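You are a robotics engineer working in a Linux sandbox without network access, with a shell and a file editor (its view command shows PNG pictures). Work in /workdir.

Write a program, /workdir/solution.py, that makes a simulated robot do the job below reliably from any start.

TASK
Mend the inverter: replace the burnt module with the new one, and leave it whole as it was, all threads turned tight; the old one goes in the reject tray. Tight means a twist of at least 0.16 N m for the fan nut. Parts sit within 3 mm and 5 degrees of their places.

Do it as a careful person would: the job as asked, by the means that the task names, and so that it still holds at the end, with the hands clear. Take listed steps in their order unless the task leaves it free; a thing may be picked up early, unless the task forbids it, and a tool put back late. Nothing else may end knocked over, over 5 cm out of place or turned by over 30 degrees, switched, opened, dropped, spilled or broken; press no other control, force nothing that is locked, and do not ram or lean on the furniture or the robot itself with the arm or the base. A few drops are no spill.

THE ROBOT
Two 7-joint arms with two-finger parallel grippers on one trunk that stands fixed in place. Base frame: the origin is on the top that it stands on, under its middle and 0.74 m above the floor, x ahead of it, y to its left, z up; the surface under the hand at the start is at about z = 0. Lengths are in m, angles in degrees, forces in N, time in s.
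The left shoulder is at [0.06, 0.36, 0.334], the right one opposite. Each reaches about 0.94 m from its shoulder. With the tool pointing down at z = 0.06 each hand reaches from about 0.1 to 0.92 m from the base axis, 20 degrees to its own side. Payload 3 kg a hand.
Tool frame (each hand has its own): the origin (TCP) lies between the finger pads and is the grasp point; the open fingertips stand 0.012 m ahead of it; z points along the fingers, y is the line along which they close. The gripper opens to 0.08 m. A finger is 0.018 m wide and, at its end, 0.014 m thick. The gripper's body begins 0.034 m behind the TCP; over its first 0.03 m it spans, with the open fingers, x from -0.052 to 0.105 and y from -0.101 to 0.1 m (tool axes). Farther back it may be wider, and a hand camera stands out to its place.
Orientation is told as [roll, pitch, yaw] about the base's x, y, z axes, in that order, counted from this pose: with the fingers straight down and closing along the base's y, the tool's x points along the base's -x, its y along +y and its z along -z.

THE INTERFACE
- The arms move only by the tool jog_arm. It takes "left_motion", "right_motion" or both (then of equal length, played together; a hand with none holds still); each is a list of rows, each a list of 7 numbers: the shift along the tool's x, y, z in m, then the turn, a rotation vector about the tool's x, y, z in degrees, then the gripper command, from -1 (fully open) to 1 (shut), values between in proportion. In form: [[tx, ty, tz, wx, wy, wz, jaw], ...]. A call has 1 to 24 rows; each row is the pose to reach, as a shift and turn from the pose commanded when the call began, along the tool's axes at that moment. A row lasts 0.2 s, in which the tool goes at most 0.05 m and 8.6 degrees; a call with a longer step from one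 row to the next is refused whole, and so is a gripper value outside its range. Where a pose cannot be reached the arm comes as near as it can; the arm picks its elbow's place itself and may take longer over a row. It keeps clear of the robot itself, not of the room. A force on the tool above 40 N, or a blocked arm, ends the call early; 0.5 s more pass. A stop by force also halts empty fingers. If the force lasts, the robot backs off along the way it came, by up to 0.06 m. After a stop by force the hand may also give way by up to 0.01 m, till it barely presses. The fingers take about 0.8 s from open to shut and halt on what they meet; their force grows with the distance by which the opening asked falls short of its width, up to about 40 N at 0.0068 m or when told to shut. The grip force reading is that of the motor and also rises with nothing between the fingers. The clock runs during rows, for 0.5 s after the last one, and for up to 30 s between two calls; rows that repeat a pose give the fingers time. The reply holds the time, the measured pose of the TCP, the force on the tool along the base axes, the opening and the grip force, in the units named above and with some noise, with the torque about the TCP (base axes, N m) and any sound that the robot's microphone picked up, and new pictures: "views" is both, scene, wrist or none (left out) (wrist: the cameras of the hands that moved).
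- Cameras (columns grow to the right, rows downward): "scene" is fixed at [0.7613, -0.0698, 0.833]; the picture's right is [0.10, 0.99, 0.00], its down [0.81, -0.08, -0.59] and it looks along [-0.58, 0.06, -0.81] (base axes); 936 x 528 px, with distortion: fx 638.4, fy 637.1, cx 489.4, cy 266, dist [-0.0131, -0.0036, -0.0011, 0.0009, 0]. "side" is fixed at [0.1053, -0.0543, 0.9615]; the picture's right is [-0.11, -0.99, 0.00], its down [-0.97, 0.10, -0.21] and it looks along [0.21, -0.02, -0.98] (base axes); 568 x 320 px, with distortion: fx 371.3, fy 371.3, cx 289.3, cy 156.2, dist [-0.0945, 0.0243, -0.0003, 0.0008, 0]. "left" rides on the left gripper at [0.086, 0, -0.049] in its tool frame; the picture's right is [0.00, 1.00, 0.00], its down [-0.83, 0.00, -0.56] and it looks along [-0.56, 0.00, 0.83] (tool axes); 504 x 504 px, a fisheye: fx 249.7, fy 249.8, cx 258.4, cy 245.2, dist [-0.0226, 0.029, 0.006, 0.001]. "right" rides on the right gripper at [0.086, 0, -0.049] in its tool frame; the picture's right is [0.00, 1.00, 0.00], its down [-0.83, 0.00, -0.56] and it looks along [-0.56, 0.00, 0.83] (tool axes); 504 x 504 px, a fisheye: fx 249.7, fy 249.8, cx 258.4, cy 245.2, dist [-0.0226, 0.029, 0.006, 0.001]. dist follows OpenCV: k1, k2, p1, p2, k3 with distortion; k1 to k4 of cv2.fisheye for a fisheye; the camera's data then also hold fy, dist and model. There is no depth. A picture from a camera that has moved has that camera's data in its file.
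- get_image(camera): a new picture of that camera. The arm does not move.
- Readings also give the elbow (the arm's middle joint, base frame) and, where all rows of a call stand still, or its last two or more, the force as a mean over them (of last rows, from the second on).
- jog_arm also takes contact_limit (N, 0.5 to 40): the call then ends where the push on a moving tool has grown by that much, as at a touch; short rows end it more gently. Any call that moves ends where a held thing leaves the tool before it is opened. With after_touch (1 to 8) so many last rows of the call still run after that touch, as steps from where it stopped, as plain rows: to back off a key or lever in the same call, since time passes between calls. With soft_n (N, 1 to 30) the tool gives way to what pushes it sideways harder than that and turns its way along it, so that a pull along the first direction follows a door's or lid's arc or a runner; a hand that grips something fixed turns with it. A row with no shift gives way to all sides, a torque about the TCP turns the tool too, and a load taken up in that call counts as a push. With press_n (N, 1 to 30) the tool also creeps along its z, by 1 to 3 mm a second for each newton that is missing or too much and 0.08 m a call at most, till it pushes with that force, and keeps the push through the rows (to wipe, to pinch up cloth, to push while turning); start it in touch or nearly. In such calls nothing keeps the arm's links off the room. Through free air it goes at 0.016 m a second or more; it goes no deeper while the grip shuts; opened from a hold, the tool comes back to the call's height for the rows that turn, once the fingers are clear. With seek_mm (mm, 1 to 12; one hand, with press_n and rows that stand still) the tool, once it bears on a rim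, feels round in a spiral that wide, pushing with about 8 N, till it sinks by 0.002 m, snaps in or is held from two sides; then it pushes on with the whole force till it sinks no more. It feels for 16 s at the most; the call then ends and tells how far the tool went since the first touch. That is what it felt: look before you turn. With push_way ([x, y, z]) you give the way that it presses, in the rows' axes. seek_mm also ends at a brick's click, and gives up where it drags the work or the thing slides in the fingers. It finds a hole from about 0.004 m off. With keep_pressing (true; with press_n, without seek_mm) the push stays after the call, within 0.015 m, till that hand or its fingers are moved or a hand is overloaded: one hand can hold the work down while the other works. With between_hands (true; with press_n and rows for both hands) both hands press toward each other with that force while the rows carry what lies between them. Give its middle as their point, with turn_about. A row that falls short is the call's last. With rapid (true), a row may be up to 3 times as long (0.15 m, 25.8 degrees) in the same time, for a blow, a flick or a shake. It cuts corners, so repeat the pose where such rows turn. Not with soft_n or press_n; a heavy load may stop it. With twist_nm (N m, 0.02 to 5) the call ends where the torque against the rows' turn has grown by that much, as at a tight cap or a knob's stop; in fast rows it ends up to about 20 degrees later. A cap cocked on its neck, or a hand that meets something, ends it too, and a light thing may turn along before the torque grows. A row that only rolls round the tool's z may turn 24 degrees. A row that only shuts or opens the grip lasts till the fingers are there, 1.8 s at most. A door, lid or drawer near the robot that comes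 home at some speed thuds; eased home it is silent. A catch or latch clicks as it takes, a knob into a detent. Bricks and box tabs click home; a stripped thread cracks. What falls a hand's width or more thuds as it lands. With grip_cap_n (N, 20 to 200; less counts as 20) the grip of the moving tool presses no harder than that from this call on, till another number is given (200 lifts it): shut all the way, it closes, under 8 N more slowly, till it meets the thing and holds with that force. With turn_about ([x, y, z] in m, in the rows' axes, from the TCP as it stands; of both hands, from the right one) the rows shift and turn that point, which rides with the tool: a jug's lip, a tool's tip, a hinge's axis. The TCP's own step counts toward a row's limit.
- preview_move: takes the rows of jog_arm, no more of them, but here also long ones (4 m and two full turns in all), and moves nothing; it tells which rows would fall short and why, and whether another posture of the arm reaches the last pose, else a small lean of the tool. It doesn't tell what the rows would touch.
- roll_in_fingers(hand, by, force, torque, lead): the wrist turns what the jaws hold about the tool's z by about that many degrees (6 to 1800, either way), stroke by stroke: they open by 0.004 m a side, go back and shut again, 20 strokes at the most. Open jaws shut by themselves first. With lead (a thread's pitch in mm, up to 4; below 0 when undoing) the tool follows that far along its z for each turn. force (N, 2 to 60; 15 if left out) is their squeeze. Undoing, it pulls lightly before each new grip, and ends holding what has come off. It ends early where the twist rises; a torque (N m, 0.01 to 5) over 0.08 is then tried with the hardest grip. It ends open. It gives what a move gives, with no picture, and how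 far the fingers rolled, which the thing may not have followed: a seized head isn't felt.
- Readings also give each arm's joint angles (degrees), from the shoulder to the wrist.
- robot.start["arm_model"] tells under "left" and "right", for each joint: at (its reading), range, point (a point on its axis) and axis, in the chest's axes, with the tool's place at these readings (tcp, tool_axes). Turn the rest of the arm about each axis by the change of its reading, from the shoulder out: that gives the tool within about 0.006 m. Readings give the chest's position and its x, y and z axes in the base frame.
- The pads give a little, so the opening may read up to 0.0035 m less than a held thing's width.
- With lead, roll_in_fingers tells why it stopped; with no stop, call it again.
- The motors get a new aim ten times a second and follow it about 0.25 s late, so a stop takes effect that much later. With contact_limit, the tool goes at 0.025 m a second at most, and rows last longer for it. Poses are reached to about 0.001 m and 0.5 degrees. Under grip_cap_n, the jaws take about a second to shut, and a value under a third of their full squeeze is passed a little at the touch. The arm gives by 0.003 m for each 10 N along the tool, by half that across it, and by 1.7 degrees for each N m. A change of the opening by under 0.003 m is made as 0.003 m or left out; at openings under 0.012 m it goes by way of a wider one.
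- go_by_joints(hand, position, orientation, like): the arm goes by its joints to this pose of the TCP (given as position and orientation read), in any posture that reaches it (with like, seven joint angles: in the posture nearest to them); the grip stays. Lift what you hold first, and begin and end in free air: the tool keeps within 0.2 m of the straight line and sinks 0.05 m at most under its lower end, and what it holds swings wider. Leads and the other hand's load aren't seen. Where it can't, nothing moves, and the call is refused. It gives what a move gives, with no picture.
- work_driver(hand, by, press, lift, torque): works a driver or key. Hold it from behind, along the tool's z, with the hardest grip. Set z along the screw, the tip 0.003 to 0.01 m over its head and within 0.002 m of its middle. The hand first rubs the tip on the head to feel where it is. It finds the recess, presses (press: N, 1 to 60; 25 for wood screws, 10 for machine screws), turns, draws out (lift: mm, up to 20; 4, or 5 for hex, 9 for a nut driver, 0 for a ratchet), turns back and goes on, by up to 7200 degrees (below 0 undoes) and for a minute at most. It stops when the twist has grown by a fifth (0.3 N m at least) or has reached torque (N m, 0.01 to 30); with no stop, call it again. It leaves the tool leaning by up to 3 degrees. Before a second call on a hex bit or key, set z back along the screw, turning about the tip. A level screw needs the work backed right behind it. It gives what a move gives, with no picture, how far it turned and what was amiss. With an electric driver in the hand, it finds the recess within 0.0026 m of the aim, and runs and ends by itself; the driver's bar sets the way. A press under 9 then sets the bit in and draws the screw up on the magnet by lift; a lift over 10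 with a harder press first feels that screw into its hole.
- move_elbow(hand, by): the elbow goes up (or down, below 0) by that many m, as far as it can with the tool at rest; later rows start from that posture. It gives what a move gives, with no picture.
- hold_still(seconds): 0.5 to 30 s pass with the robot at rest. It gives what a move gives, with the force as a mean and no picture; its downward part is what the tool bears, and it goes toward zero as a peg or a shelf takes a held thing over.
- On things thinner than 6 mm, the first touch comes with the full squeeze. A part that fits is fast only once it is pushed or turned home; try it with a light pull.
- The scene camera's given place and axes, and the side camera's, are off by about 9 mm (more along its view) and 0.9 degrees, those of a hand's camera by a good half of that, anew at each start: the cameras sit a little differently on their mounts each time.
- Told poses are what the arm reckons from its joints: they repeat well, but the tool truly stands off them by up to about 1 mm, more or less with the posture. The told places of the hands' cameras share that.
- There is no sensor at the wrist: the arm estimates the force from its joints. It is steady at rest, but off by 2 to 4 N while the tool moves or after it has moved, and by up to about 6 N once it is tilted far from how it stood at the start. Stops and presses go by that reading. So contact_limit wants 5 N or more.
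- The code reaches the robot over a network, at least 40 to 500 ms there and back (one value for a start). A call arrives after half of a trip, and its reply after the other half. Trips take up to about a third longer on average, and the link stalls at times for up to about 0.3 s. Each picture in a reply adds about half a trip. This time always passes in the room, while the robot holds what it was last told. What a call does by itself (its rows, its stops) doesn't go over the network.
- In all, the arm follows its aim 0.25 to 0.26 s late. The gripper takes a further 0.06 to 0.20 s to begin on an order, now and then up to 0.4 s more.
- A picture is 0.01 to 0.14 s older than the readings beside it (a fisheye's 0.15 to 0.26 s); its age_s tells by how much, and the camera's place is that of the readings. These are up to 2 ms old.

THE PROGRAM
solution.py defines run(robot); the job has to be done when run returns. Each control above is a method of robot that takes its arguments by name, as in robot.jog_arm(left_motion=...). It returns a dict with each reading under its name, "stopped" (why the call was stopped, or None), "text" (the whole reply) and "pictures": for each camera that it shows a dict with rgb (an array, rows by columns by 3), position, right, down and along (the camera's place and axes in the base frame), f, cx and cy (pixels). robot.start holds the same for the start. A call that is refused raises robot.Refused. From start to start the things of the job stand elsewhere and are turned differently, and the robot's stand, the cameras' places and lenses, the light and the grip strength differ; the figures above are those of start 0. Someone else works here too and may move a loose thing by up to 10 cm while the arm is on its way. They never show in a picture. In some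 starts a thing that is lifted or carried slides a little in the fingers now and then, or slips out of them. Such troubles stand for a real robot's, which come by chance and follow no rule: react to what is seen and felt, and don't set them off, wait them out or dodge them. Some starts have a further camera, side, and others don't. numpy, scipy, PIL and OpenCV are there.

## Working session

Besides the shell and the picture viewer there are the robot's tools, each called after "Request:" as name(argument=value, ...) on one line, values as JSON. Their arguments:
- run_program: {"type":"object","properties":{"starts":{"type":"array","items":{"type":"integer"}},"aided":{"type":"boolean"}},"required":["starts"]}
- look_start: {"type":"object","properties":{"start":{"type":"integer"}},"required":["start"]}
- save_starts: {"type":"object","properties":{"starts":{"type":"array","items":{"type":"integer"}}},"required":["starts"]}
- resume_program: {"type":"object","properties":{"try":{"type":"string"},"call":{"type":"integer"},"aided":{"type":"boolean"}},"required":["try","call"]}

Start 0 reads:
time_s: 0.0
left_position: [0.5222, 0.1869, 0.2965]
left_orientation: [0.0, 0.0, 0.0]
left_force: [0.0, 0.0, 0.0]
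left_ft_torque: [0.0, 0.0, 0.0]
left_gripper_width: 0.08
left_gripper_force: 0.1
left_joint angles: [15.5, -6.9, 4.9, 132.1, 0.7, 54.8, 20.0]
left_elbow: [0.1001, 0.3411, 0.6579]
right_position: [0.5526, -0.2366, 0.3495]
right_orientation: [0.0, 0.0, 0.0]
right_force: [0.0, 0.0, 0.0]
right_ft_torque: [0.0, 0.0, 0.0]
right_gripper_width: 0.08
right_gripper_force: 0.1
right_joint angles: [8.2, -7.6, 5.7, 124.7, 0.9, 62.8, 13.4]
right_elbow: [0.098, -0.346, 0.6579]
chest position: [-0.0001, -0.0001, 0.3341]
chest axes: [[1.0, -0.0004, 0.0], [0.0004, 1.0, 0.0], [0.0, 0.0, 1.0]]
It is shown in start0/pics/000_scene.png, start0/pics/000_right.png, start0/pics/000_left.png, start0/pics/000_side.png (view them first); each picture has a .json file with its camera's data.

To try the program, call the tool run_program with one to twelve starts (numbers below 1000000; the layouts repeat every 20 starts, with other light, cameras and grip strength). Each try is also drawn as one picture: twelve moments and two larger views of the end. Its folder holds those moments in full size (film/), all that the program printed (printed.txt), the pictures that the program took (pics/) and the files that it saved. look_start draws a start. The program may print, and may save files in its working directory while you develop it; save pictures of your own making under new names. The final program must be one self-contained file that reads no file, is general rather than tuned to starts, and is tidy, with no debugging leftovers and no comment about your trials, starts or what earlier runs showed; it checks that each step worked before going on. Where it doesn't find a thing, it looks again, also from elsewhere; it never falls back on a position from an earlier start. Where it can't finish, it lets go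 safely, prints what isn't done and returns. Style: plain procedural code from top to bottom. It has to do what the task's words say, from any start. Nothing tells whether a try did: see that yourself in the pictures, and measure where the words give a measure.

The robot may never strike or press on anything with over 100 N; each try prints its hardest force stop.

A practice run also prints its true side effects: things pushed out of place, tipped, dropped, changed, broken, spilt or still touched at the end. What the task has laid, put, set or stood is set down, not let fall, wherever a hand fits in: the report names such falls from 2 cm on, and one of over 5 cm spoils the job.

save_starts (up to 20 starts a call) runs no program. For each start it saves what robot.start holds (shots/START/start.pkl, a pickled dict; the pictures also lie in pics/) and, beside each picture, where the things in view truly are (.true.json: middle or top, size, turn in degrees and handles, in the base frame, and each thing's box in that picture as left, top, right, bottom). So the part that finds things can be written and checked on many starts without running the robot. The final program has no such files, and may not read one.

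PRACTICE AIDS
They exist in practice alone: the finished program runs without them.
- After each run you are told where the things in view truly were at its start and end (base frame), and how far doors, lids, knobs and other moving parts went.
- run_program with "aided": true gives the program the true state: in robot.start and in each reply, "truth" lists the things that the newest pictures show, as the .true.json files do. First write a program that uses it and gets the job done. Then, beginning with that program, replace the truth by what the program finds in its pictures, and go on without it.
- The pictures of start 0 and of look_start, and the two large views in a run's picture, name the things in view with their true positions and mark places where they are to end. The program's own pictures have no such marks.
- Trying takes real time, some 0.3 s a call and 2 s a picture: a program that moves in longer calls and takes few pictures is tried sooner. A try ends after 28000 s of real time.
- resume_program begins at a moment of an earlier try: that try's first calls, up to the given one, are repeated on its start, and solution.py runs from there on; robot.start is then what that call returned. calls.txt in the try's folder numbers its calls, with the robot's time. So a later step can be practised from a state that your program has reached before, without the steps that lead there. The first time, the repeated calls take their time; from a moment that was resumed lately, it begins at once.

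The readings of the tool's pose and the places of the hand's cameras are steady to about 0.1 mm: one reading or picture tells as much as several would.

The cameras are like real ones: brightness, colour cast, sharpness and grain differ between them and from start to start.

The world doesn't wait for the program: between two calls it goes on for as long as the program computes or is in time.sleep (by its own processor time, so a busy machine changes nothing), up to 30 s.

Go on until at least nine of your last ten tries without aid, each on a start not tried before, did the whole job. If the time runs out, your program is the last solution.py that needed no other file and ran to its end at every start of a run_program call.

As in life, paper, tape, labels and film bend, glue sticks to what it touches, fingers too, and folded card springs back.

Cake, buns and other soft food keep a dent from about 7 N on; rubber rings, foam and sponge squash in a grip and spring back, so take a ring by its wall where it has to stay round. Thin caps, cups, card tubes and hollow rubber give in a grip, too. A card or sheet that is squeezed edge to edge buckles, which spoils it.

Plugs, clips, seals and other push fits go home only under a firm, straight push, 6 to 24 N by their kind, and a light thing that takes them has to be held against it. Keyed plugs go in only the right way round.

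```bash
cd /workdir; ls -laR . | head -100; cat start0/pics/*.json; nproc; free -g; python3 -c "import cv2, scipy, numpy; print(cv2.__version__, scipy.__version__, numpy.__version__)"
```

```text
.:
total 16
drwxr-xr-x  4 agent agent 4096 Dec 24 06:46 .
drwxr-xr-x 22 root  root  4096 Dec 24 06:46 ..
drwxr-xr-x  2 agent agent 4096 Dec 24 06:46 pics
drwxr-xr-x  3 agent agent 4096 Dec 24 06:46 start0

./pics:
total 8
drwxr-xr-x 2 agent agent 4096 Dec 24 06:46 .
drwxr-xr-x 4 agent agent 4096 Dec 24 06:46 ..

./start0:
total 12
drwxr-xr-x 3 agent agent 4096 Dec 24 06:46 .
drwxr-xr-x 4 agent agent 4096 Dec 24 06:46 ..
drwxr-xr-x 2 agent agent 4096 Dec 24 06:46 pics

./start0/pics:
total 1548
drwxr-xr-x 2 agent agent   4096 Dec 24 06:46 .
drwxr-xr-x 3 agent agent   4096 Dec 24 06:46 ..
-rw-r--r-- 1 agent agent    269 Jan  1  1970 000_left.json
-rw-r--r-- 1 agent agent 349189 Jan  1  1970 000_left.png
-rw-r--r-- 1 agent agent    266 Jan  1  1970 000_right.json
-rw-r--r-- 1 agent agent 333091 Jan  1  1970 000_right.png
-rw-r--r-- 1 agent agent    275 Jan  1  1970 000_scene.json
-rw-r--r-- 1 agent agent 633102 Jan  1  1970 000_scene.png
-rw-r--r-- 1 agent agent    278 Jan  1  1970 000_side.json
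-rw-r--r-- 1 agent agent 236779 Jan  1  1970 000_side.png
{"position": [0.4352, 0.1867, 0.3455], "right": [-0.0005, 1.0, 0.0011], "down": [0.8273, -0.0002, 0.5617], "along": [0.5617, 0.0012, -0.8273], "f": 249.7, "cx": 258.4, "cy": 245.2, "fy": 249.8, "dist": [-0.0226, 0.029, 0.006, 0.001], "model": "fisheye", "age_s": 0.218}{"position": [0.4668, -0.2366, 0.3994], "right": [0.0, 1.0, 0.0004], "down": [0.8269, -0.0002, 0.5623], "along": [0.5623, 0.0003, -0.8269], "f": 249.7, "cx": 258.4, "cy": 245.2, "fy": 249.8, "dist": [-0.0226, 0.029, 0.006, 0.001], "model": "fisheye", "age_s": 0.197}{"position": [0.7613, -0.0698, 0.833], "right": [0.0997, 0.995, 0.0], "down": [0.8055, -0.0808, -0.587], "along": [-0.5841, 0.0586, -0.8096], "f": 638.4, "cx": 489.4, "cy": 266.0, "fy": 637.1, "dist": [-0.0131, -0.0036, -0.0011, 0.0009, 0], "model": "radial", "age_s": 0.048}{"position": [0.1053, -0.0543, 0.9615], "right": [-0.1066, -0.9943, 0.0], "down": [-0.9729, 0.1043, -0.2065], "along": [0.2053, -0.022, -0.9784], "f": 371.3, "cx": 289.3, "cy": 156.2, "fy": 371.3, "dist": [-0.0945, 0.0243, -0.0003, 0.0008, 0], "model": "radial", "age_s": 0.034}2
               total        used        free      shared  buff/cache   available
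Mem:               3           0           3           0           0           3
Swap:              0           0           0
4.12.0 1.16.1 2.3.5
```

View /workdir/start0/pics/000_scene.png

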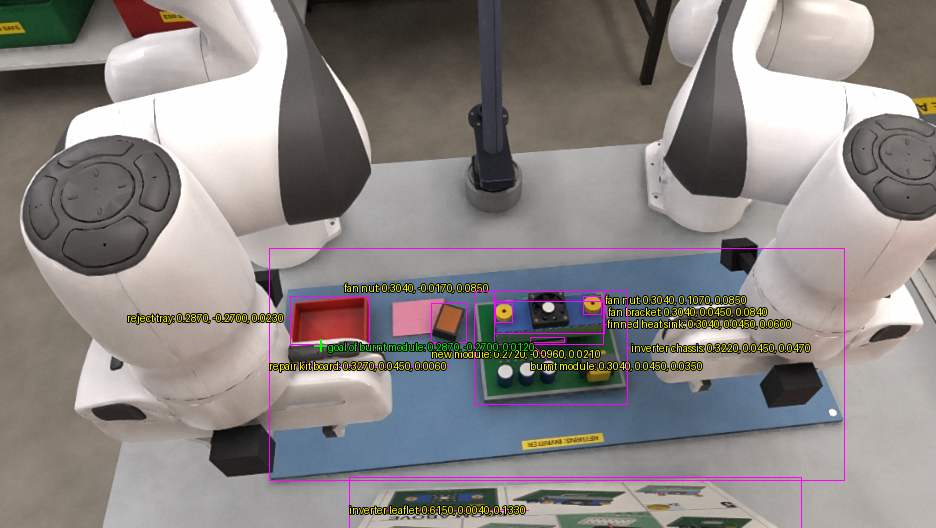

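View /workdir/start0/pics/000_right.png

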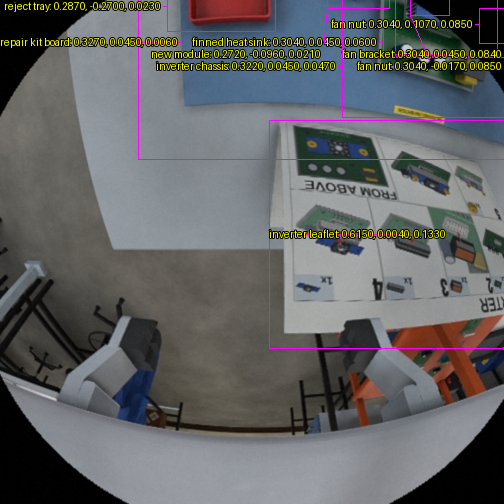

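View /workdir/start0/pics/000_left.png

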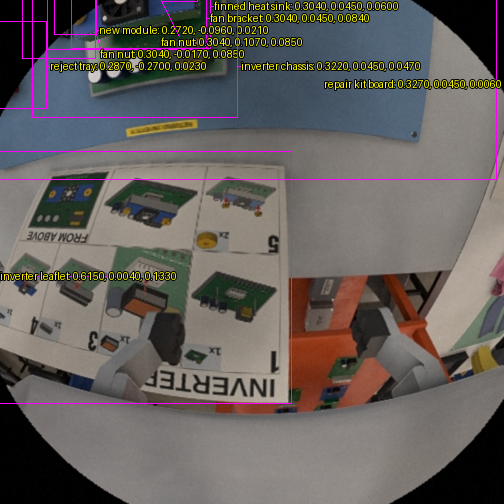

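View /workdir/start0/pics/000_side.png

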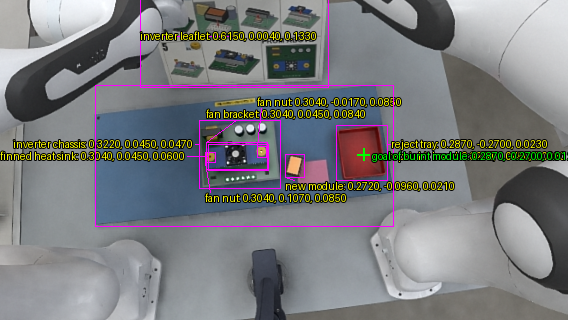

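Request:
save_starts(starts=[0,1,2,3,4,5,6,7,8,9,10,11,12,13,14,15,16,17,18,19])

```text
shots/0: start.pkl, pics/000_scene.true.json, pics/000_right.true.json, pics/000_left.true.json, pics/000_side.true.json
shots/1: start.pkl, pics/000_scene.true.json, pics/000_right.true.json, pics/000_left.true.json, pics/000_side.true.json
shots/2: start.pkl, pics/000_scene.true.json, pics/000_right.true.json, pics/000_left.true.json, pics/000_side.true.json
shots/3: start.pkl, pics/000_scene.true.json, pics/000_right.true.json, pics/000_left.true.json, pics/000_side.true.json
shots/4: start.pkl, pics/000_scene.true.json, pics/000_right.true.json, pics/000_left.true.json, pics/000_side.true.json
shots/5: start.pkl, pics/000_scene.true.json, pics/000_right.true.json, pics/000_left.true.json, pics/000_side.true.json
shots/6: start.pkl, pics/000_scene.true.json, pics/000_right.true.json, pics/000_left.true.json, pics/000_side.true.json
shots/7: start.pkl, pics/000_scene.true.json, pics/000_right.true.json, pics/000_left.true.json, pics/000_side.true.json
shots/8: start.pkl, pics/000_scene.true.json, pics/000_right.true.json, pics/000_left.true.json, pics/000_side.true.json
shots/9: start.pkl, pics/000_scene.true.json, pics/000_right.true.json, pics/000_left.true.json, pics/000_side.true.json
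shots/10: start.pkl, pics/000_scene.true.json, pics/000_right.true.json, pics/000_left.true.json, pics/000_side.true.json
shots/11: start.pkl, pics/000_scene.true.json, pics/000_right.true.json, pics/000_left.true.json, pics/000_side.true.json
shots/12: start.pkl, pics/000_scene.true.json, pics/000_right.true.json, pics/000_left.true.json, pics/000_side.true.json
shots/13: start.pkl, pics/000_scene.true.json, pics/000_right.true.json, pics/000_left.true.json, pics/000_side.true.json
shots/14: start.pkl, pics/000_scene.true.json, pics/000_right.true.json, pics/000_left.true.json, pics/000_side.true.json
shots/15: start.pkl, pics/000_scene.true.json, pics/000_right.true.json, pics/000_left.true.json, pics/000_side.true.json
shots/16: start.pkl, pics/000_scene.true.json, pics/000_right.true.json, pics/000_left.true.json, pics/000_side.true.json
shots/17: start.pkl, pics/000_scene.true.json, pics/000_right.true.json, pics/000_left.true.json, pics/000_side.true.json
shots/18: start.pkl, pics/000_scene.true.json, pics/000_right.true.json, pics/000_left.true.json, pics/000_side.true.json
shots/19: start.pkl, pics/000_scene.true.json, pics/000_right.true.json, pics/000_left.true.json, pics/000_side.true.json
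```

```bash
cd /workdir; ls shots/0 shots/0/pics; cat shots/0/pics/000_scene.true.json; echo; python3 -c "
import pickle
d=pickle.load(open('shots/0/start.pkl','rb'))
for k,v in d.items():
    if k=='pictures':
        for c,p in v.items(): print(c,{a:(b if a!='rgb' else b.shape) for a,b in p.items()})
    else: print(k,':',v)
"
```

```text
shots/0:
pics
start.pkl

shots/0/pics:
000_left.json
000_left.png
000_left.true.json
000_right.json
000_right.png
000_right.true.json
000_scene.json
000_scene.png
000_scene.true.json
000_side.json
000_side.png
000_side.true.json
{"time_s": 0.0, "things": [{"name": "finned heat sink", "centre": [0.304, 0.045, 0.06], "size": [0.148, 0.05, 0.03], "yaw": -90.0, "tilt": 0, "foot_top_z": [0.045, 0.075], "box": [494, 301, 603, 344]}, {"name": "fan bracket", "centre": [0.304, 0.045, 0.084], "size": [0.148, 0.05, 0.018], "yaw": -90.0, "tilt": 0, "foot_top_z": [0.075, 0.093], "box": [494, 291, 604, 333]}, {"name": "new module", "centre": [0.272, -0.096, 0.021], "size": [0.05, 0.036, 0.02], "yaw": -20.0, "tilt": 8, "foot_top_z": [0.008, 0.035], "box": [431, 303, 466, 342]}, {"name": "fan nut", "centre": [0.304, 0.107, 0.085], "size": [0.024, 0.024, 0.014], "yaw": -90.0, "tilt": 0, "foot_top_z": [0.078, 0.092], "box": [583, 296, 601, 314]}, {"name": "fan nut", "centre": [0.304, -0.017, 0.085], "size": [0.024, 0.024, 0.014], "yaw": -90.0, "tilt": 0, "foot_top_z": [0.078, 0.092], "box": [495, 303, 512, 322]}, {"name": "burnt module", "centre": [0.304, 0.045, 0.035], "size": [0.05, 0.036, 0.02], "yaw": -90.0, "tilt": 0, "foot_top_z": [0.025, 0.045], "box": [530, 337, 564, 342]}, {"name": "reject tray", "top": [0.287, -0.27, 0.012], "size": [0.098, 0.118], "yaw": -90.0}, {"name": "inverter leaflet", "centre": [0.615, 0.004, 0.133], "size": [0.42, 0.193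, 0.265], "yaw": -94.0, "tilt": 0, "foot_top_z": [0.0, 0.265], "box": [349, 477, 801, 543]}, {"name": "inverter chassis", "centre": [0.322, 0.045, 0.047], "size": [0.2, 0.16, 0.077], "yaw": -90.0, "tilt": 0, "foot_top_z": [0.008, 0.085], "box": [474, 291, 627, 404]}, {"name": "repair kit board", "centre": [0.327, 0.045, 0.006], "size": [0.78, 0.3, 0.012], "yaw": -90.0, "tilt": 0, "foot_top_z": [0.0, 0.012], "box": [269, 248, 844, 480]}, {"name": "reject tray", "centre": [0.287, -0.27, 0.023], "size": [0.11, 0.13, 0.03], "yaw": -90.0, "tilt": 0, "foot_top_z": [0.008, 0.038], "box": [290, 296, 369, 344]}]}
stopped : None
text : time_s: 0.0
left_position: [0.5222, 0.1869, 0.2965]
left_orientation: [0.0, 0.0, 0.0]
left_force: [0.0, 0.0, 0.0]
left_ft_torque: [0.0, 0.0, 0.0]
left_gripper_width: 0.08
left_gripper_force: 0.1
left_joint angles: [15.5, -6.9, 4.9, 132.1, 0.7, 54.8, 20.0]
left_elbow: [0.1001, 0.3411, 0.6579]
right_position: [0.5526, -0.2366, 0.3495]
right_orientation: [0.0, 0.0, 0.0]
right_force: [0.0, 0.0, 0.0]
right_ft_torque: [0.0, 0.0, 0.0]
right_gripper_width: 0.08
right_gripper_force: 0.1
right_joint angles: [8.2, -7.6, 5.7, 124.7, 0.9, 62.8, 13.4]
right_elbow: [0.098, -0.346, 0.6579]
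chest position: [-0.0001, -0.0001, 0.3341]
chest axes: [[1.0, -0.0004, 0.0], [0.0004, 1.0, 0.0], [0.0, 0.0, 1.0]]
time_s : 0.0
left_position : [0.5222, 0.1869, 0.2965]
left_orientation : [0.0, 0.0, 0.0]
left_force : [0.0, 0.0, 0.0]
left_ft_torque : [0.0, 0.0, 0.0]
left_gripper_width : 0.08
left_gripper_force : 0.1
left_joint angles : [15.5, -6.9, 4.9, 132.1, 0.7, 54.8, 20.0]
left_elbow : [0.1001, 0.3411, 0.6579]
right_position : [0.5526, -0.2366, 0.3495]
right_orientation : [0.0, 0.0, 0.0]
right_force : [0.0, 0.0, 0.0]
right_ft_torque : [0.0, 0.0, 0.0]
right_gripper_width : 0.08
right_gripper_force : 0.1
right_joint angles : [8.2, -7.6, 5.7, 124.7, 0.9, 62.8, 13.4]
right_elbow : [0.098, -0.346, 0.6579]
chest position : [-0.0001, -0.0001, 0.3341]
chest axes : [[1.0, -0.0004, 0.0], [0.0004, 1.0, 0.0], [0.0, 0.0, 1.0]]
scene {'position': array([ 0.7613, -0.0698,  0.833 ]), 'right': array([0.0997, 0.995 , 0.    ]), 'down': array([ 0.8055, -0.0808, -0.587 ]), 'along': array([-0.5841,  0.0586, -0.8096]), 'f': 638.4, 'cx': 489.4, 'cy': 266.0, 'fy': 637.1, 'dist': array([-0.0131, -0.0036, -0.0011,  0.0009,  0.    ]), 'model': 'radial', 'age_s': 0.048, 'rgb': (528, 936, 3)}
right {'position': array([ 0.4668, -0.2366,  0.3994]), 'right': array([0.e+00, 1.e+00, 4.e-04]), 'down': array([ 8.269e-01, -2.000e-04,  5.623e-01]), 'along': array([ 5.623e-01,  3.000e-04, -8.269e-01]), 'f': 249.7, 'cx': 258.4, 'cy': 245.2, 'fy': 249.8, 'dist': array([-0.0226,  0.029 ,  0.006 ,  0.001 ]), 'model': 'fisheye', 'age_s': 0.197, 'rgb': (504, 504, 3)}
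left {'position': array([0.4352, 0.1867, 0.3455]), 'right': array([-5.0e-04,  1.0e+00,  1.1e-03]), 'down': array([ 8.273e-01, -2.000e-04,  5.617e-01]), 'along': array([ 0.5617,  0.0012, -0.8273]), 'f': 249.7, 'cx': 258.4, 'cy': 245.2, 'fy': 249.8, 'dist': array([-0.0226,  0.029 ,  0.006 ,  0.001 ]), 'model': 'fisheye', 'age_s': 0.218, 'rgb': (504, 504, 3)}
side {'position': array([ 0.1053, -0.0543,  0.9615]), 'right': array([-0.1066, -0.9943,  0.    ]), 'down': array([-0.9729,  0.1043, -0.2065]), 'along': array([ 0.2053, -0.022 , -0.9784]), 'f': 371.3, 'cx': 289.3, 'cy': 156.2, 'fy': 371.3, 'dist': array([-0.0945,  0.0243, -0.0003,  0.0008,  0.    ]), 'model': 'radial', 'age_s': 0.034, 'rgb': (320, 568, 3)}
arm_model : {'left': {'at': [15.49, -6.93, 4.94, 132.1, 0.68, 54.83, 20.04], 'range': [[-164.0, 164.0], [-99.0, 99.0], [-164.0, 164.0], [6.0, 174.0], [-164.0, 164.0], [-33.0, 179.0], [-209.0, 119.0]], 'point': [[0.06, 0.36, 0.0], [0.06, 0.36, 0.0], [0.0233, 0.3702, 0.3137], [0.1, 0.3415, 0.3236], [0.4392, 0.2171, 0.1698], [0.4392, 0.2171, 0.1698], [0.5219, 0.1871, 0.0627]], 'axis': [[0.0, 0.0, -1.0], [0.2671, 0.9637, 0.0], [0.1163, -0.0322, -0.9927], [0.3486, 0.9372, 0.0104], [-0.768, 0.2792, 0.5763], [0.3422, 0.9396, 0.0008], [0.0001, -0.0008, 1.0]], 'slides': [False, False, False, False, False, False, False], 'tcp': [0.5219, 0.1871, -0.0373], 'tool_axes': [[-1.0, -0.0005, 0.0001], [-0.0005, 1.0, 0.0008], [-0.0001, 0.0008, -1.0]]}, 'right': {'at': [8.16, -7.57, 5.71, 124.65, 0.85, 62.84, 13.44], 'range': [[-164.0, 164.0], [-99.0, 99.0], [-164.0, 164.0], [6.0, 174.0], [-164.0, 164.0], [-33.0, 179.0], [-209.0, 119.0]], 'point': [[0.06, -0.36, 0.0], [0.06, -0.36, 0.0], [0.0188, -0.3659, 0.3133], [0.0982, -0.3462, 0.3241], [0.4669, -0.2569, 0.2225], [0.4669, -0.2569, 0.2225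], [0.5526, -0.2364, 0.1155]], 'axis': [[0.0, 0.0, 1.0], [-0.1419, 0.9899, 0.0], [-0.1304, -0.0187, 0.9913], [-0.2389, 0.9709, -0.0131], [0.8657, 0.2069, -0.4558], [-0.2324, 0.9726, 0.0001], [0.0006, 0.0003, -1.0]], 'slides': [False, False, False, False, False, False, False], 'tcp': [0.5526, -0.2364, 0.0155], 'tool_axes': [[-1.0, 0.0, -0.0006], [0.0, 1.0, 0.0003], [0.0006, 0.0003, -1.0]]}}
```

View /workdir/shots/0/pics/000_scene.png

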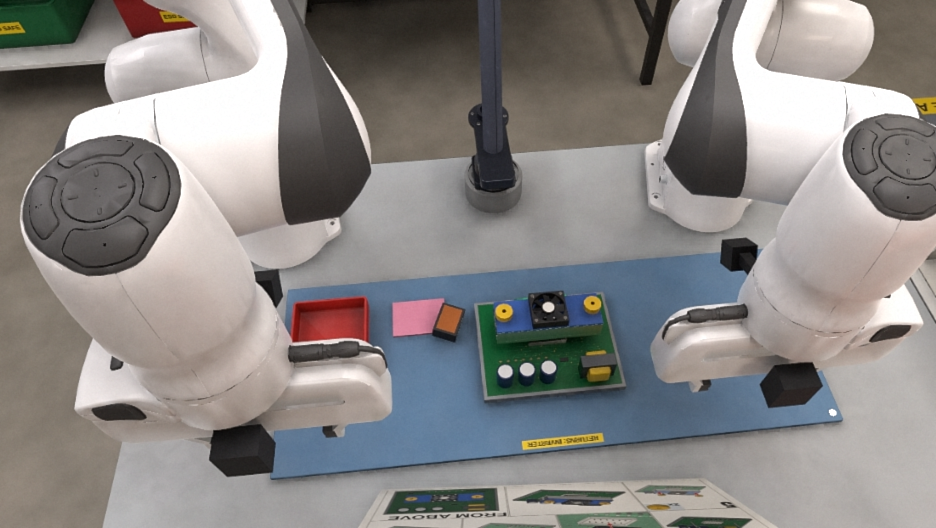

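```bash
cd /workdir; python3 -c "
import json,glob,pickle
for s in range(20):
    seen={}
    for f in sorted(glob.glob(f'shots/{s}/pics/*.true.json')):
        for t in json.load(open(f))['things']:
            k=(t['name'],tuple(t.get('centre',t.get('top'))))
            seen[k]=t
    d=pickle.load(open(f'shots/{s}/start.pkl','rb'))
    print('---',s,d['left_position'],d['right_position'],d['chest position'],list(d['pictures']), d['pictures']['scene']['position'])
    for k,t in sorted(seen.items()):
        print('   ',t['name'],t.get('centre',t.get('top')),t['size'],t['yaw'],t.get('tilt'),t.get('foot_top_z'))
"
mkdir -p view; python3 -c "
from PIL import Image
ims=[Image.open(f'shots/{s}/pics/000_scene.png') for s in range(20)]
print([i.size for i in ims])
for k in range(2):
    W=Image.new('RGB',(624*3,352*4))
    for j,im in enumerate(ims[k*10:k*10+10]):
        W.paste(im.resize((624,352)),((j%3)*624,(j//3)*352))
    W.save(f'view/m{k}.png')
"
```

```text
--- 0 [0.5222, 0.1869, 0.2965] [0.5526, -0.2366, 0.3495] [-0.0001, -0.0001, 0.3341] ['scene', 'right', 'left', 'side'] [ 0.7613 -0.0698  0.833 ]
    burnt module [0.304, 0.045, 0.035] [0.05, 0.036, 0.02] -90.0 0 [0.025, 0.045]
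    fan bracket [0.304, 0.045, 0.084] [0.148, 0.05, 0.018] -90.0 0 [0.075, 0.093]
    fan nut [0.304, -0.017, 0.085] [0.024, 0.024, 0.014] -90.0 0 [0.078, 0.092]
    fan nut [0.304, 0.107, 0.085] [0.024, 0.024, 0.014] -90.0 0 [0.078, 0.092]
    finned heat sink [0.304, 0.045, 0.06] [0.148, 0.05, 0.03] -90.0 0 [0.045, 0.075]
    inverter chassis [0.322, 0.045, 0.047] [0.2, 0.16, 0.077] -90.0 0 [0.008, 0.085]
    inverter leaflet [0.615, 0.004, 0.133] [0.42, 0.193, 0.265] -94.0 0 [0.0, 0.265]
    new module [0.272, -0.096, 0.021] [0.05, 0.036, 0.02] -20.0 8 [0.008, 0.035]
    reject tray [0.287, -0.27, 0.012] [0.098, 0.118] -90.0 None None
    reject tray [0.287, -0.27, 0.023] [0.11, 0.13, 0.03] -90.0 0 [0.008, 0.038]
    repair kit board [0.327, 0.045, 0.006] [0.78, 0.3, 0.012] -90.0 0 [0.0, 0.012]
--- 1 [0.5697, 0.1355, 0.2645] [0.4759, -0.3549, 0.37] [0.0002, 0.0, 0.3341] ['scene', 'right', 'left', 'side'] [ 0.0409 -0.7225  0.6861]
    burnt module [0.354, -0.055, 0.035] [0.05, 0.036, 0.02] -90.0 0 [0.025, 0.045]
    fan bracket [0.354, -0.055, 0.084] [0.148, 0.05, 0.018] -90.0 0 [0.075, 0.093]
    fan nut [0.354, -0.117, 0.085] [0.024, 0.024, 0.014] -90.0 0 [0.078, 0.092]
    fan nut [0.354, 0.007, 0.085] [0.024, 0.024, 0.014] -90.0 0 [0.078, 0.092]
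    finned heat sink [0.354, -0.055, 0.06] [0.148, 0.05, 0.03] -90.0 0 [0.045, 0.075]
    inverter chassis [0.372, -0.055, 0.047] [0.2, 0.16, 0.077] -90.0 0 [0.008, 0.085]
    inverter leaflet [0.671, -0.05, 0.133] [0.42, 0.193, 0.265] -94.0 0 [0.0, 0.265]
    new module [0.251, -0.041, 0.018] [0.05, 0.036, 0.02] 100.0 0 [0.008, 0.028]
    reject tray [0.337, -0.37, 0.012] [0.098, 0.118] -90.0 None None
    reject tray [0.337, -0.37, 0.023] [0.11, 0.13, 0.03] -90.0 0 [0.008, 0.038]
    repair kit board [0.377, -0.055, 0.006] [0.78, 0.3, 0.012] -90.0 0 [0.0, 0.012]
--- 2 [0.6037, 0.2751, 0.3335] [0.5764, -0.3268, 0.3256] [0.0001, -0.0002, 0.334] ['scene', 'right', 'left', 'side'] [ 1.2379 -0.0719  0.9982]
    burnt module [0.254, 0.045, 0.035] [0.05, 0.036, 0.02] -90.0 0 [0.025, 0.045]
    circuit board [0.875, 0.372, 0.118] [0.1, 0.07, 0.016] 179.0 0 [0.11, 0.126]
    fan bracket [0.254, 0.045, 0.084] [0.148, 0.05, 0.018] -90.0 0 [0.075, 0.093]
    fan nut [0.254, -0.017, 0.085] [0.024, 0.024, 0.014] -90.0 0 [0.078, 0.092]
    fan nut [0.254, 0.107, 0.085] [0.024, 0.024, 0.014] -90.0 0 [0.078, 0.092]
    finned heat sink [0.254, 0.045, 0.06] [0.148, 0.05, 0.03] -90.0 0 [0.045, 0.075]
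    inverter leaflet [0.556, -0.028, 0.133] [0.42, 0.193, 0.265] -91.0 0 [0.0, 0.265]
    new module [0.113, -0.096, 0.015] [0.05, 0.036, 0.02] 163.0 12 [0.0, 0.031]
    reject tray [0.237, -0.27, 0.012] [0.098, 0.118] -90.0 None None
--- 3 [0.6002, 0.2295, 0.3209] [0.5128, -0.2755, 0.3554] [0.0002, 0.0001, 0.3341] ['scene', 'right', 'left', 'side'] [ 0.0838 -0.618   0.7754]
    burnt module [0.304, 0.045, 0.035] [0.05, 0.036, 0.02] -90.0 0 [0.025, 0.045]
    circuit board [0.925, 0.372, 0.118] [0.1, 0.07, 0.016] 179.0 0 [0.11, 0.126]
    fan bracket [0.304, 0.045, 0.084] [0.148, 0.05, 0.018] -90.0 0 [0.075, 0.093]
    fan nut [0.304, -0.017, 0.085] [0.024, 0.024, 0.014] -90.0 0 [0.078, 0.092]
    fan nut [0.304, 0.107, 0.085] [0.024, 0.024, 0.014] -90.0 0 [0.078, 0.092]
    finned heat sink [0.304, 0.045, 0.06] [0.148, 0.05, 0.03] -90.0 0 [0.045, 0.075]
    inverter chassis [0.322, 0.045, 0.047] [0.2, 0.16, 0.077] -90.0 0 [0.008, 0.085]
    inverter leaflet [0.623, -0.05, 0.133] [0.42, 0.193, 0.265] -91.0 0 [0.0, 0.265]
    new module [0.192, -0.002, 0.018] [0.05, 0.036, 0.02] -178.0 0 [0.008, 0.028]
    reject tray [0.287, -0.27, 0.012] [0.098, 0.118] -90.0 None None
    reject tray [0.287, -0.27, 0.023] [0.11, 0.13, 0.03] -90.0 0 [0.008, 0.038]
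--- 4 [0.4696, 0.2218, 0.3625] [0.6022, -0.3242, 0.2885] [-0.0001, -0.0, 0.3339] ['scene', 'right', 'left', 'side'] [0.879  0.1081 0.801 ]
    burnt module [0.304, 0.045, 0.035] [0.05, 0.036, 0.02] -90.0 0 [0.025, 0.045]
    fan bracket [0.304, 0.045, 0.084] [0.148, 0.05, 0.018] -90.0 0 [0.075, 0.093]
    fan nut [0.304, -0.017, 0.085] [0.024, 0.024, 0.014] -90.0 0 [0.078, 0.092]
    fan nut [0.304, 0.107, 0.085] [0.024, 0.024, 0.014] -90.0 0 [0.078, 0.092]
    finned heat sink [0.304, 0.045, 0.06] [0.148, 0.05, 0.03] -90.0 0 [0.045, 0.075]
    inverter chassis [0.322, 0.045, 0.047] [0.2, 0.16, 0.077] -90.0 0 [0.008, 0.085]
    inverter leaflet [0.612, -0.067, 0.133] [0.42, 0.193, 0.265] -89.0 0 [0.0, 0.265]
    new module [0.184, -0.022, 0.018] [0.05, 0.036, 0.02] -138.0 0 [0.008, 0.028]
    reject tray [0.287, -0.27, 0.012] [0.098, 0.118] -90.0 None None
    reject tray [0.287, -0.27, 0.023] [0.11, 0.13, 0.03] -90.0 0 [0.008, 0.038]
    repair kit board [0.327, 0.045, 0.006] [0.78, 0.3, 0.012] -90.0 0 [0.0, 0.012]
--- 5 [0.5817, 0.1005, 0.3325] [0.4574, -0.2951, 0.3353] [-0.0, 0.0, 0.3342] ['scene', 'right', 'left', 'side'] [-0.2504  0.4084  0.314 ]
    burnt module [0.354, -0.005, 0.035] [0.05, 0.036, 0.02] -90.0 0 [0.025, 0.045]
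    fan bracket [0.354, -0.005, 0.084] [0.148, 0.05, 0.018] -90.0 0 [0.075, 0.093]
    fan nut [0.354, -0.067, 0.085] [0.024, 0.024, 0.014] -90.0 0 [0.078, 0.092]
    fan nut [0.354, 0.057, 0.085] [0.024, 0.024, 0.014] -90.0 0 [0.078, 0.092]
    finned heat sink [0.354, -0.005, 0.06] [0.148, 0.05, 0.03] -90.0 0 [0.045, 0.075]
    inverter chassis [0.372, -0.005, 0.047] [0.2, 0.16, 0.077] -90.0 0 [0.008, 0.085]
    inverter leaflet [0.674, -0.034, 0.133] [0.42, 0.193, 0.265] -88.0 0 [0.0, 0.265]
    new module [0.237, -0.041, 0.018] [0.05, 0.036, 0.02] 45.0 0 [0.008, 0.028]
    reject tray [0.337, -0.32, 0.012] [0.098, 0.118] -90.0 None None
    reject tray [0.337, -0.32, 0.023] [0.11, 0.13, 0.03] -90.0 0 [0.008, 0.038]
    repair kit board [0.377, -0.005, 0.006] [0.78, 0.3, 0.012] -90.0 0 [0.0, 0.012]
--- 6 [0.5022, 0.1757, 0.2932] [0.5788, -0.2932, 0.3192] [0.0001, 0.0003, 0.3339] ['scene', 'right', 'left', 'side'] [ 0.884  -0.1332  0.758 ]
    burnt module [0.254, 0.045, 0.035] [0.05, 0.036, 0.02] -90.0 0 [0.025, 0.045]
    fan bracket [0.254, 0.045, 0.084] [0.148, 0.05, 0.018] -90.0 0 [0.075, 0.093]
    fan nut [0.254, -0.017, 0.085] [0.024, 0.024, 0.014] -90.0 0 [0.078, 0.092]
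    fan nut [0.254, 0.107, 0.085] [0.024, 0.024, 0.014] -90.0 0 [0.078, 0.092]
    finned heat sink [0.254, 0.045, 0.06] [0.148, 0.05, 0.03] -90.0 0 [0.045, 0.075]
    inverter chassis [0.272, 0.045, 0.047] [0.2, 0.16, 0.077] -90.0 0 [0.008, 0.085]
    inverter leaflet [0.562, -0.017, 0.133] [0.42, 0.193, 0.265] -94.0 0 [0.0, 0.265]
    new module [0.149, -0.119, 0.02] [0.05, 0.036, 0.02] 126.0 5 [0.007, 0.033]
    reject tray [0.237, -0.27, 0.012] [0.098, 0.118] -90.0 None None
    repair kit board [0.277, 0.045, 0.006] [0.78, 0.3, 0.012] -90.0 0 [0.0, 0.012]
--- 7 [0.5557, 0.0664, 0.3214] [0.5879, -0.3789, 0.352] [0.0, 0.0001, 0.3341] ['scene', 'right', 'left', 'side'] [ 0.1176 -0.7189  0.7228]
    burnt module [0.354, -0.005, 0.035] [0.05, 0.036, 0.02] -90.0 0 [0.025, 0.045]
    fan bracket [0.354, -0.005, 0.084] [0.148, 0.05, 0.018] -90.0 0 [0.075, 0.093]
    fan nut [0.354, -0.067, 0.085] [0.024, 0.024, 0.014] -90.0 0 [0.078, 0.092]
    fan nut [0.354, 0.057, 0.085] [0.024, 0.024, 0.014] -90.0 0 [0.078, 0.092]
    finned heat sink [0.354, -0.005, 0.06] [0.148, 0.05, 0.03] -90.0 0 [0.045, 0.075]
    inverter chassis [0.372, -0.005, 0.047] [0.2, 0.16, 0.077] -90.0 0 [0.008, 0.085]
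    inverter leaflet [0.667, 0.051, 0.133] [0.42, 0.193, 0.265] -89.0 0 [0.0, 0.265]
    new module [0.212, -0.17, 0.015] [0.05, 0.036, 0.02] 11.0 11 [0.0, 0.03]
    reject tray [0.337, -0.32, 0.012] [0.098, 0.118] -90.0 None None
    reject tray [0.337, -0.32, 0.023] [0.11, 0.13, 0.03] -90.0 0 [0.008, 0.038]
    repair kit board [0.377, -0.005, 0.006] [0.78, 0.3, 0.012] -90.0 0 [0.0, 0.012]
--- 8 [0.5801, 0.2008, 0.3392] [0.483, -0.2223, 0.3711] [0.0001, -0.0001, 0.3338] ['scene', 'right', 'left', 'side'] [ 0.9617 -0.1161  0.7144]
    burnt module [0.254, 0.045, 0.035] [0.05, 0.036, 0.02] -90.0 0 [0.025, 0.045]
    circuit board [0.875, 0.372, 0.118] [0.1, 0.07, 0.016] 179.0 0 [0.11, 0.126]
    fan bracket [0.254, 0.045, 0.084] [0.148, 0.05, 0.018] -90.0 0 [0.075, 0.093]
    fan nut [0.254, -0.017, 0.085] [0.024, 0.024, 0.014] -90.0 0 [0.078, 0.092]
    fan nut [0.254, 0.107, 0.085] [0.024, 0.024, 0.014] -90.0 0 [0.078, 0.092]
    finned heat sink [0.254, 0.045, 0.06] [0.148, 0.05, 0.03] -90.0 0 [0.045, 0.075]
    inverter leaflet [0.554, 0.031, 0.133] [0.42, 0.193, 0.265] -94.0 0 [0.0, 0.265]
    new module [0.154, -0.058, 0.018] [0.05, 0.036, 0.02] 178.0 0 [0.008, 0.028]
    reject tray [0.237, -0.27, 0.012] [0.098, 0.118] -90.0 None None
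    reject tray [0.237, -0.27, 0.023] [0.11, 0.13, 0.03] -90.0 0 [0.008, 0.038]
--- 9 [0.5301, 0.2478, 0.2729] [0.5928, -0.3337, 0.3043] [-0.0001, 0.0001, 0.334] ['scene', 'right', 'left', 'side'] [ 0.8481 -0.2571  0.8245]
    burnt module [0.304, 0.045, 0.035] [0.05, 0.036, 0.02] -90.0 0 [0.025, 0.045]
    circuit board [0.925, 0.372, 0.118] [0.1, 0.07, 0.016] 179.0 0 [0.11, 0.126]
    fan bracket [0.304, 0.045, 0.084] [0.148, 0.05, 0.018] -90.0 0 [0.075, 0.093]
    fan nut [0.304, -0.017, 0.085] [0.024, 0.024, 0.014] -90.0 0 [0.078, 0.092]
    fan nut [0.304, 0.107, 0.085] [0.024, 0.024, 0.014] -90.0 0 [0.078, 0.092]
    finned heat sink [0.304, 0.045, 0.06] [0.148, 0.05, 0.03] -90.0 0 [0.045, 0.075]
    inverter chassis [0.322, 0.045, 0.047] [0.2, 0.16, 0.077] -90.0 0 [0.008, 0.085]
    inverter leaflet [0.614, 0.023, 0.133] [0.42, 0.193, 0.265] -90.0 0 [0.0, 0.265]
    new module [0.265, -0.099, 0.022] [0.05, 0.036, 0.02] 141.0 8 [0.008, 0.036]
    reject tray [0.287, -0.27, 0.012] [0.098, 0.118] -90.0 None None
    reject tray [0.287, -0.27, 0.023] [0.11, 0.13, 0.03] -90.0 0 [0.008, 0.038]
    repair kit board [0.327, 0.045, 0.006] [0.78, 0.3, 0.012] -90.0 0 [0.0, 0.012]
--- 10 [0.4997, 0.189, 0.3415] [0.6151, -0.2802, 0.2969] [-0.0001, 0.0, 0.3341] ['scene', 'right', 'left', 'side'] [ 0.9207 -0.0956  0.755 ]
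    burnt module [0.254, 0.045, 0.035] [0.05, 0.036, 0.02] -90.0 0 [0.025, 0.045]
    fan bracket [0.254, 0.045, 0.084] [0.148, 0.05, 0.018] -90.0 0 [0.075, 0.093]
    fan nut [0.254, -0.017, 0.085] [0.024, 0.024, 0.014] -90.0 0 [0.078, 0.092]
    fan nut [0.254, 0.107, 0.085] [0.024, 0.024, 0.014] -90.0 0 [0.078, 0.092]
    finned heat sink [0.254, 0.045, 0.06] [0.148, 0.05, 0.03] -90.0 0 [0.045, 0.075]
    inverter chassis [0.272, 0.045, 0.047] [0.2, 0.16, 0.077] -90.0 0 [0.008, 0.085]
    inverter leaflet [0.562, 0.02, 0.133] [0.42, 0.193, 0.265] -84.0 0 [0.0, 0.265]
    new module [0.136, 0.02, 0.018] [0.05, 0.036, 0.02] -119.0 0 [0.008, 0.028]
    reject tray [0.237, -0.27, 0.012] [0.098, 0.118] -90.0 None None
    repair kit board [0.277, 0.045, 0.006] [0.78, 0.3, 0.012] -90.0 0 [0.0, 0.012]
--- 11 [0.5004, 0.2067, 0.3349] [0.6066, -0.3286, 0.3228] [-0.0002, -0.0001, 0.334] ['scene', 'right', 'left', 'side'] [1.036  0.0878 0.6284]
    burnt module [0.304, 0.045, 0.035] [0.05, 0.036, 0.02] -90.0 0 [0.025, 0.045]
    fan bracket [0.304, 0.045, 0.084] [0.148, 0.05, 0.018] -90.0 0 [0.075, 0.093]
    fan nut [0.304, -0.017, 0.085] [0.024, 0.024, 0.014] -90.0 0 [0.078, 0.092]
    fan nut [0.304, 0.107, 0.085] [0.024, 0.024, 0.014] -90.0 0 [0.078, 0.092]
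    finned heat sink [0.304, 0.045, 0.06] [0.148, 0.05, 0.03] -90.0 0 [0.045, 0.075]
    inverter chassis [0.322, 0.045, 0.047] [0.2, 0.16, 0.077] -90.0 0 [0.008, 0.085]
    inverter leaflet [0.597, 0.013, 0.133] [0.42, 0.193, 0.265] -88.0 0 [0.0, 0.265]
    new module [0.268, -0.118, 0.022] [0.05, 0.036, 0.02] -108.0 0 [0.012, 0.032]
    reject tray [0.287, -0.27, 0.012] [0.098, 0.118] -90.0 None None
    reject tray [0.287, -0.27, 0.023] [0.11, 0.13, 0.03] -90.0 0 [0.008, 0.038]
    repair kit board [0.327, 0.045, 0.006] [0.78, 0.3, 0.012] -90.0 0 [0.0, 0.012]
--- 12 [0.5649, 0.2255, 0.3255] [0.5631, -0.3376, 0.3373] [0.0, 0.0001, 0.3341] ['scene', 'right', 'left', 'side'] [0.984  0.0449 0.6922]
    burnt module [0.354, 0.045, 0.035] [0.05, 0.036, 0.02] -90.0 0 [0.025, 0.045]
    fan bracket [0.354, 0.045, 0.084] [0.148, 0.05, 0.018] -90.0 0 [0.075, 0.093]
    fan nut [0.354, -0.017, 0.085] [0.024, 0.024, 0.014] -90.0 0 [0.078, 0.092]
    fan nut [0.354, 0.107, 0.085] [0.024, 0.024, 0.014] -90.0 0 [0.078, 0.092]
    finned heat sink [0.354, 0.045, 0.06] [0.148, 0.05, 0.03] -90.0 0 [0.045, 0.075]
    inverter chassis [0.372, 0.045, 0.047] [0.2, 0.16, 0.077] -90.0 0 [0.008, 0.085]
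    inverter leaflet [0.652, -0.021, 0.133] [0.42, 0.193, 0.265] -89.0 0 [0.0, 0.265]
    new module [0.222, -0.141, 0.017] [0.05, 0.036, 0.02] 123.0 15 [0.0, 0.034]
    reject tray [0.337, -0.27, 0.012] [0.098, 0.118] -90.0 None None
    reject tray [0.337, -0.27, 0.023] [0.11, 0.13, 0.03] -90.0 0 [0.008, 0.038]
    repair kit board [0.377, 0.045, 0.006] [0.78, 0.3, 0.012] -90.0 0 [0.0, 0.012]
--- 13 [0.5184, 0.2146, 0.2667] [0.5384, -0.241, 0.2715] [0.0, -0.0001, 0.3338] ['scene', 'right', 'left', 'side'] [0.8671 0.1106 0.7503]
    burnt module [0.354, 0.045, 0.035] [0.05, 0.036, 0.02] -90.0 0 [0.025, 0.045]
    fan bracket [0.354, 0.045, 0.084] [0.148, 0.05, 0.018] -90.0 0 [0.075, 0.093]
    fan nut [0.354, -0.017, 0.085] [0.024, 0.024, 0.014] -90.0 0 [0.078, 0.092]
    fan nut [0.354, 0.107, 0.085] [0.024, 0.024, 0.014] -90.0 0 [0.078, 0.092]
    finned heat sink [0.354, 0.045, 0.06] [0.148, 0.05, 0.03] -90.0 0 [0.045, 0.075]
    inverter chassis [0.372, 0.045, 0.047] [0.2, 0.16, 0.077] -90.0 0 [0.008, 0.085]
    inverter leaflet [0.677, -0.054, 0.133] [0.42, 0.193, 0.265] -87.0 0 [0.0, 0.265]
    new module [0.244, -0.077, 0.018] [0.05, 0.036, 0.02] 70.0 0 [0.008, 0.028]
    reject tray [0.337, -0.27, 0.012] [0.098, 0.118] -90.0 None None
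    reject tray [0.337, -0.27, 0.023] [0.11, 0.13, 0.03] -90.0 0 [0.008, 0.038]
    repair kit board [0.377, 0.045, 0.006] [0.78, 0.3, 0.012] -90.0 0 [0.0, 0.012]
--- 14 [0.5665, 0.0953, 0.3555] [0.4939, -0.2726, 0.3142] [0.0001, 0.0001, 0.3339] ['scene', 'right', 'left', 'side'] [ 0.9484 -0.596   0.312 ]
    burnt module [0.304, -0.005, 0.035] [0.05, 0.036, 0.02] -90.0 0 [0.025, 0.045]
    fan bracket [0.304, -0.005, 0.084] [0.148, 0.05, 0.018] -90.0 0 [0.075, 0.093]
    fan nut [0.304, -0.067, 0.085] [0.024, 0.024, 0.014] -90.0 0 [0.078, 0.092]
    fan nut [0.304, 0.057, 0.085] [0.024, 0.024, 0.014] -90.0 0 [0.078, 0.092]
    finned heat sink [0.304, -0.005, 0.06] [0.148, 0.05, 0.03] -90.0 0 [0.045, 0.075]
    inverter chassis [0.322, -0.005, 0.047] [0.2, 0.16, 0.077] -90.0 0 [0.008, 0.085]
    inverter leaflet [0.623, 0.044, 0.133] [0.42, 0.193, 0.265] -93.0 0 [0.0, 0.265]
    new module [0.167, -0.113, 0.016] [0.05, 0.036, 0.02] 130.0 13 [0.0, 0.032]
    reject tray [0.287, -0.32, 0.012] [0.098, 0.118] -90.0 None None
    reject tray [0.287, -0.32, 0.023] [0.11, 0.13, 0.03] -90.0 0 [0.008, 0.038]
    repair kit board [0.327, -0.005, 0.006] [0.78, 0.3, 0.012] -90.0 0 [0.0, 0.012]
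--- 15 [0.524, 0.1552, 0.3423] [0.4825, -0.2216, 0.3142] [-0.0002, 0.0002, 0.3338] ['scene', 'right', 'left', 'side'] [ 0.7746 -0.0258  0.8705]
    burnt module [0.304, 0.045, 0.035] [0.05, 0.036, 0.02] -90.0 0 [0.025, 0.045]
    fan bracket [0.304, 0.045, 0.084] [0.148, 0.05, 0.018] -90.0 0 [0.075, 0.093]
    fan nut [0.304, -0.017, 0.085] [0.024, 0.024, 0.014] -90.0 0 [0.078, 0.092]
    fan nut [0.304, 0.107, 0.085] [0.024, 0.024, 0.014] -90.0 0 [0.078, 0.092]
    finned heat sink [0.304, 0.045, 0.06] [0.148, 0.05, 0.03] -90.0 0 [0.045, 0.075]
    inverter chassis [0.322, 0.045, 0.047] [0.2, 0.16, 0.077] -90.0 0 [0.008, 0.085]
    inverter leaflet [0.62, 0.13, 0.133] [0.42, 0.193, 0.265] -87.0 0 [0.0, 0.265]
    new module [0.183, -0.107, 0.018] [0.05, 0.036, 0.02] -13.0 0 [0.008, 0.028]
    reject tray [0.287, -0.27, 0.012] [0.098, 0.118] -90.0 None None
    reject tray [0.287, -0.27, 0.023] [0.11, 0.13, 0.03] -90.0 0 [0.008, 0.038]
    repair kit board [0.327, 0.045, 0.006] [0.78, 0.3, 0.012] -90.0 0 [0.0, 0.012]
--- 16 [0.533, 0.1853, 0.2898] [0.5057, -0.3179, 0.2684] [0.0001, 0.0001, 0.3338] ['scene', 'right', 'left', 'side'] [1.186  0.172  0.9348]
    burnt module [0.354, -0.005, 0.035] [0.05, 0.036, 0.02] -90.0 0 [0.025, 0.045]
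    fan bracket [0.354, -0.005, 0.084] [0.148, 0.05, 0.018] -90.0 0 [0.075, 0.093]
    fan nut [0.354, -0.067, 0.085] [0.024, 0.024, 0.014] -90.0 0 [0.078, 0.092]
    fan nut [0.354, 0.057, 0.085] [0.024, 0.024, 0.014] -90.0 0 [0.078, 0.092]
    finned heat sink [0.354, -0.005, 0.06] [0.148, 0.05, 0.03] -90.0 0 [0.045, 0.075]
    inverter chassis [0.372, -0.005, 0.047] [0.2, 0.16, 0.077] -90.0 0 [0.008, 0.085]
    inverter leaflet [0.65, 0.03, 0.133] [0.42, 0.193, 0.265] -90.0 0 [0.0, 0.265]
    new module [0.216, -0.083, 0.015] [0.05, 0.036, 0.02] -89.0 19 [0.0, 0.03]
    reject tray [0.337, -0.32, 0.012] [0.098, 0.118] -90.0 None None
    reject tray [0.337, -0.32, 0.023] [0.11, 0.13, 0.03] -90.0 0 [0.008, 0.038]
    repair kit board [0.377, -0.005, 0.006] [0.78, 0.3, 0.012] -90.0 0 [0.0, 0.012]
--- 17 [0.5584, -0.0409, 0.3582] [0.3903, -0.3899, 0.3173] [0.0001, 0.0, 0.3338] ['scene', 'right', 'left', 'side'] [0.8358 0.6979 0.7561]
    burnt module [0.254, -0.055, 0.035] [0.05, 0.036, 0.02] -90.0 0 [0.025, 0.045]
    fan bracket [0.254, -0.055, 0.084] [0.148, 0.05, 0.018] -90.0 0 [0.075, 0.093]
    fan nut [0.254, -0.117, 0.085] [0.024, 0.024, 0.014] -90.0 0 [0.078, 0.092]
    fan nut [0.254, 0.007, 0.085] [0.024, 0.024, 0.014] -90.0 0 [0.078, 0.092]
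    finned heat sink [0.254, -0.055, 0.06] [0.148, 0.05, 0.03] -90.0 0 [0.045, 0.075]
    inverter chassis [0.272, -0.055, 0.047] [0.2, 0.16, 0.077] -90.0 0 [0.008, 0.085]
    inverter leaflet [0.561, -0.023, 0.133] [0.42, 0.193, 0.265] -94.0 0 [0.0, 0.265]
    new module [0.13, -0.222, 0.018] [0.05, 0.036, 0.02] -23.0 0 [0.008, 0.028]
    reject tray [0.237, -0.37, 0.012] [0.098, 0.118] -90.0 None None
    reject tray [0.237, -0.37, 0.023] [0.11, 0.13, 0.03] -90.0 0 [0.008, 0.038]
--- 18 [0.5733, 0.1127, 0.312] [0.4332, -0.3471, 0.2905] [-0.0001, -0.0001, 0.3341] ['scene', 'right', 'left', 'side'] [ 0.9989 -0.1629  0.6226]
    burnt module [0.304, -0.005, 0.035] [0.05, 0.036, 0.02] -90.0 0 [0.025, 0.045]
    fan bracket [0.304, -0.005, 0.084] [0.148, 0.05, 0.018] -90.0 0 [0.075, 0.093]
    fan nut [0.304, -0.067, 0.085] [0.024, 0.024, 0.014] -90.0 0 [0.078, 0.092]
    fan nut [0.304, 0.057, 0.085] [0.024, 0.024, 0.014] -90.0 0 [0.078, 0.092]
    finned heat sink [0.304, -0.005, 0.06] [0.148, 0.05, 0.03] -90.0 0 [0.045, 0.075]
    inverter chassis [0.322, -0.005, 0.047] [0.2, 0.16, 0.077] -90.0 0 [0.008, 0.085]
    inverter leaflet [0.618, -0.054, 0.133] [0.42, 0.193, 0.265] -87.0 0 [0.0, 0.265]
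    new module [0.161, -0.208, 0.015] [0.05, 0.036, 0.02] 167.0 11 [0.0, 0.03]
    reject tray [0.287, -0.32, 0.012] [0.098, 0.118] -90.0 None None
    reject tray [0.287, -0.32, 0.023] [0.11, 0.13, 0.03] -90.0 0 [0.008, 0.038]
    repair kit board [0.327, -0.005, 0.006] [0.78, 0.3, 0.012] -90.0 0 [0.0, 0.012]
--- 19 [0.5498, 0.1127, 0.3423] [0.4632, -0.3671, 0.3464] [-0.0, 0.0001, 0.3339] ['scene', 'right', 'left', 'side'] [-0.109   0.2712  0.8227]
    burnt module [0.254, -0.005, 0.035] [0.05, 0.036, 0.02] -90.0 0 [0.025, 0.045]
    fan bracket [0.254, -0.005, 0.084] [0.148, 0.05, 0.018] -90.0 0 [0.075, 0.093]
    fan nut [0.254, -0.067, 0.085] [0.024, 0.024, 0.014] -90.0 0 [0.078, 0.092]
    fan nut [0.254, 0.057, 0.085] [0.024, 0.024, 0.014] -90.0 0 [0.078, 0.092]
    finned heat sink [0.254, -0.005, 0.06] [0.148, 0.05, 0.03] -90.0 0 [0.045, 0.075]
    inverter chassis [0.272, -0.005, 0.047] [0.2, 0.16, 0.077] -90.0 0 [0.008, 0.085]
    inverter leaflet [0.561, -0.086, 0.133] [0.42, 0.193, 0.265] -86.0 0 [0.0, 0.265]
    new module [0.132, -0.163, 0.018] [0.05, 0.036, 0.02] 36.0 0 [0.008, 0.028]
    reject tray [0.237, -0.32, 0.012] [0.098, 0.118] -90.0 None None
    reject tray [0.237, -0.32, 0.023] [0.11, 0.13, 0.03] -90.0 0 [0.008, 0.038]
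[(936, 528), (936, 528), (936, 528), (936, 528), (936, 528), (936, 528), (936, 528), (936, 528), (936, 528), (936, 528), (936, 528), (936, 528), (936, 528), (936, 528), (936, 528), (936, 528), (936, 528), (936, 528), (936, 528), (936, 528)]
```

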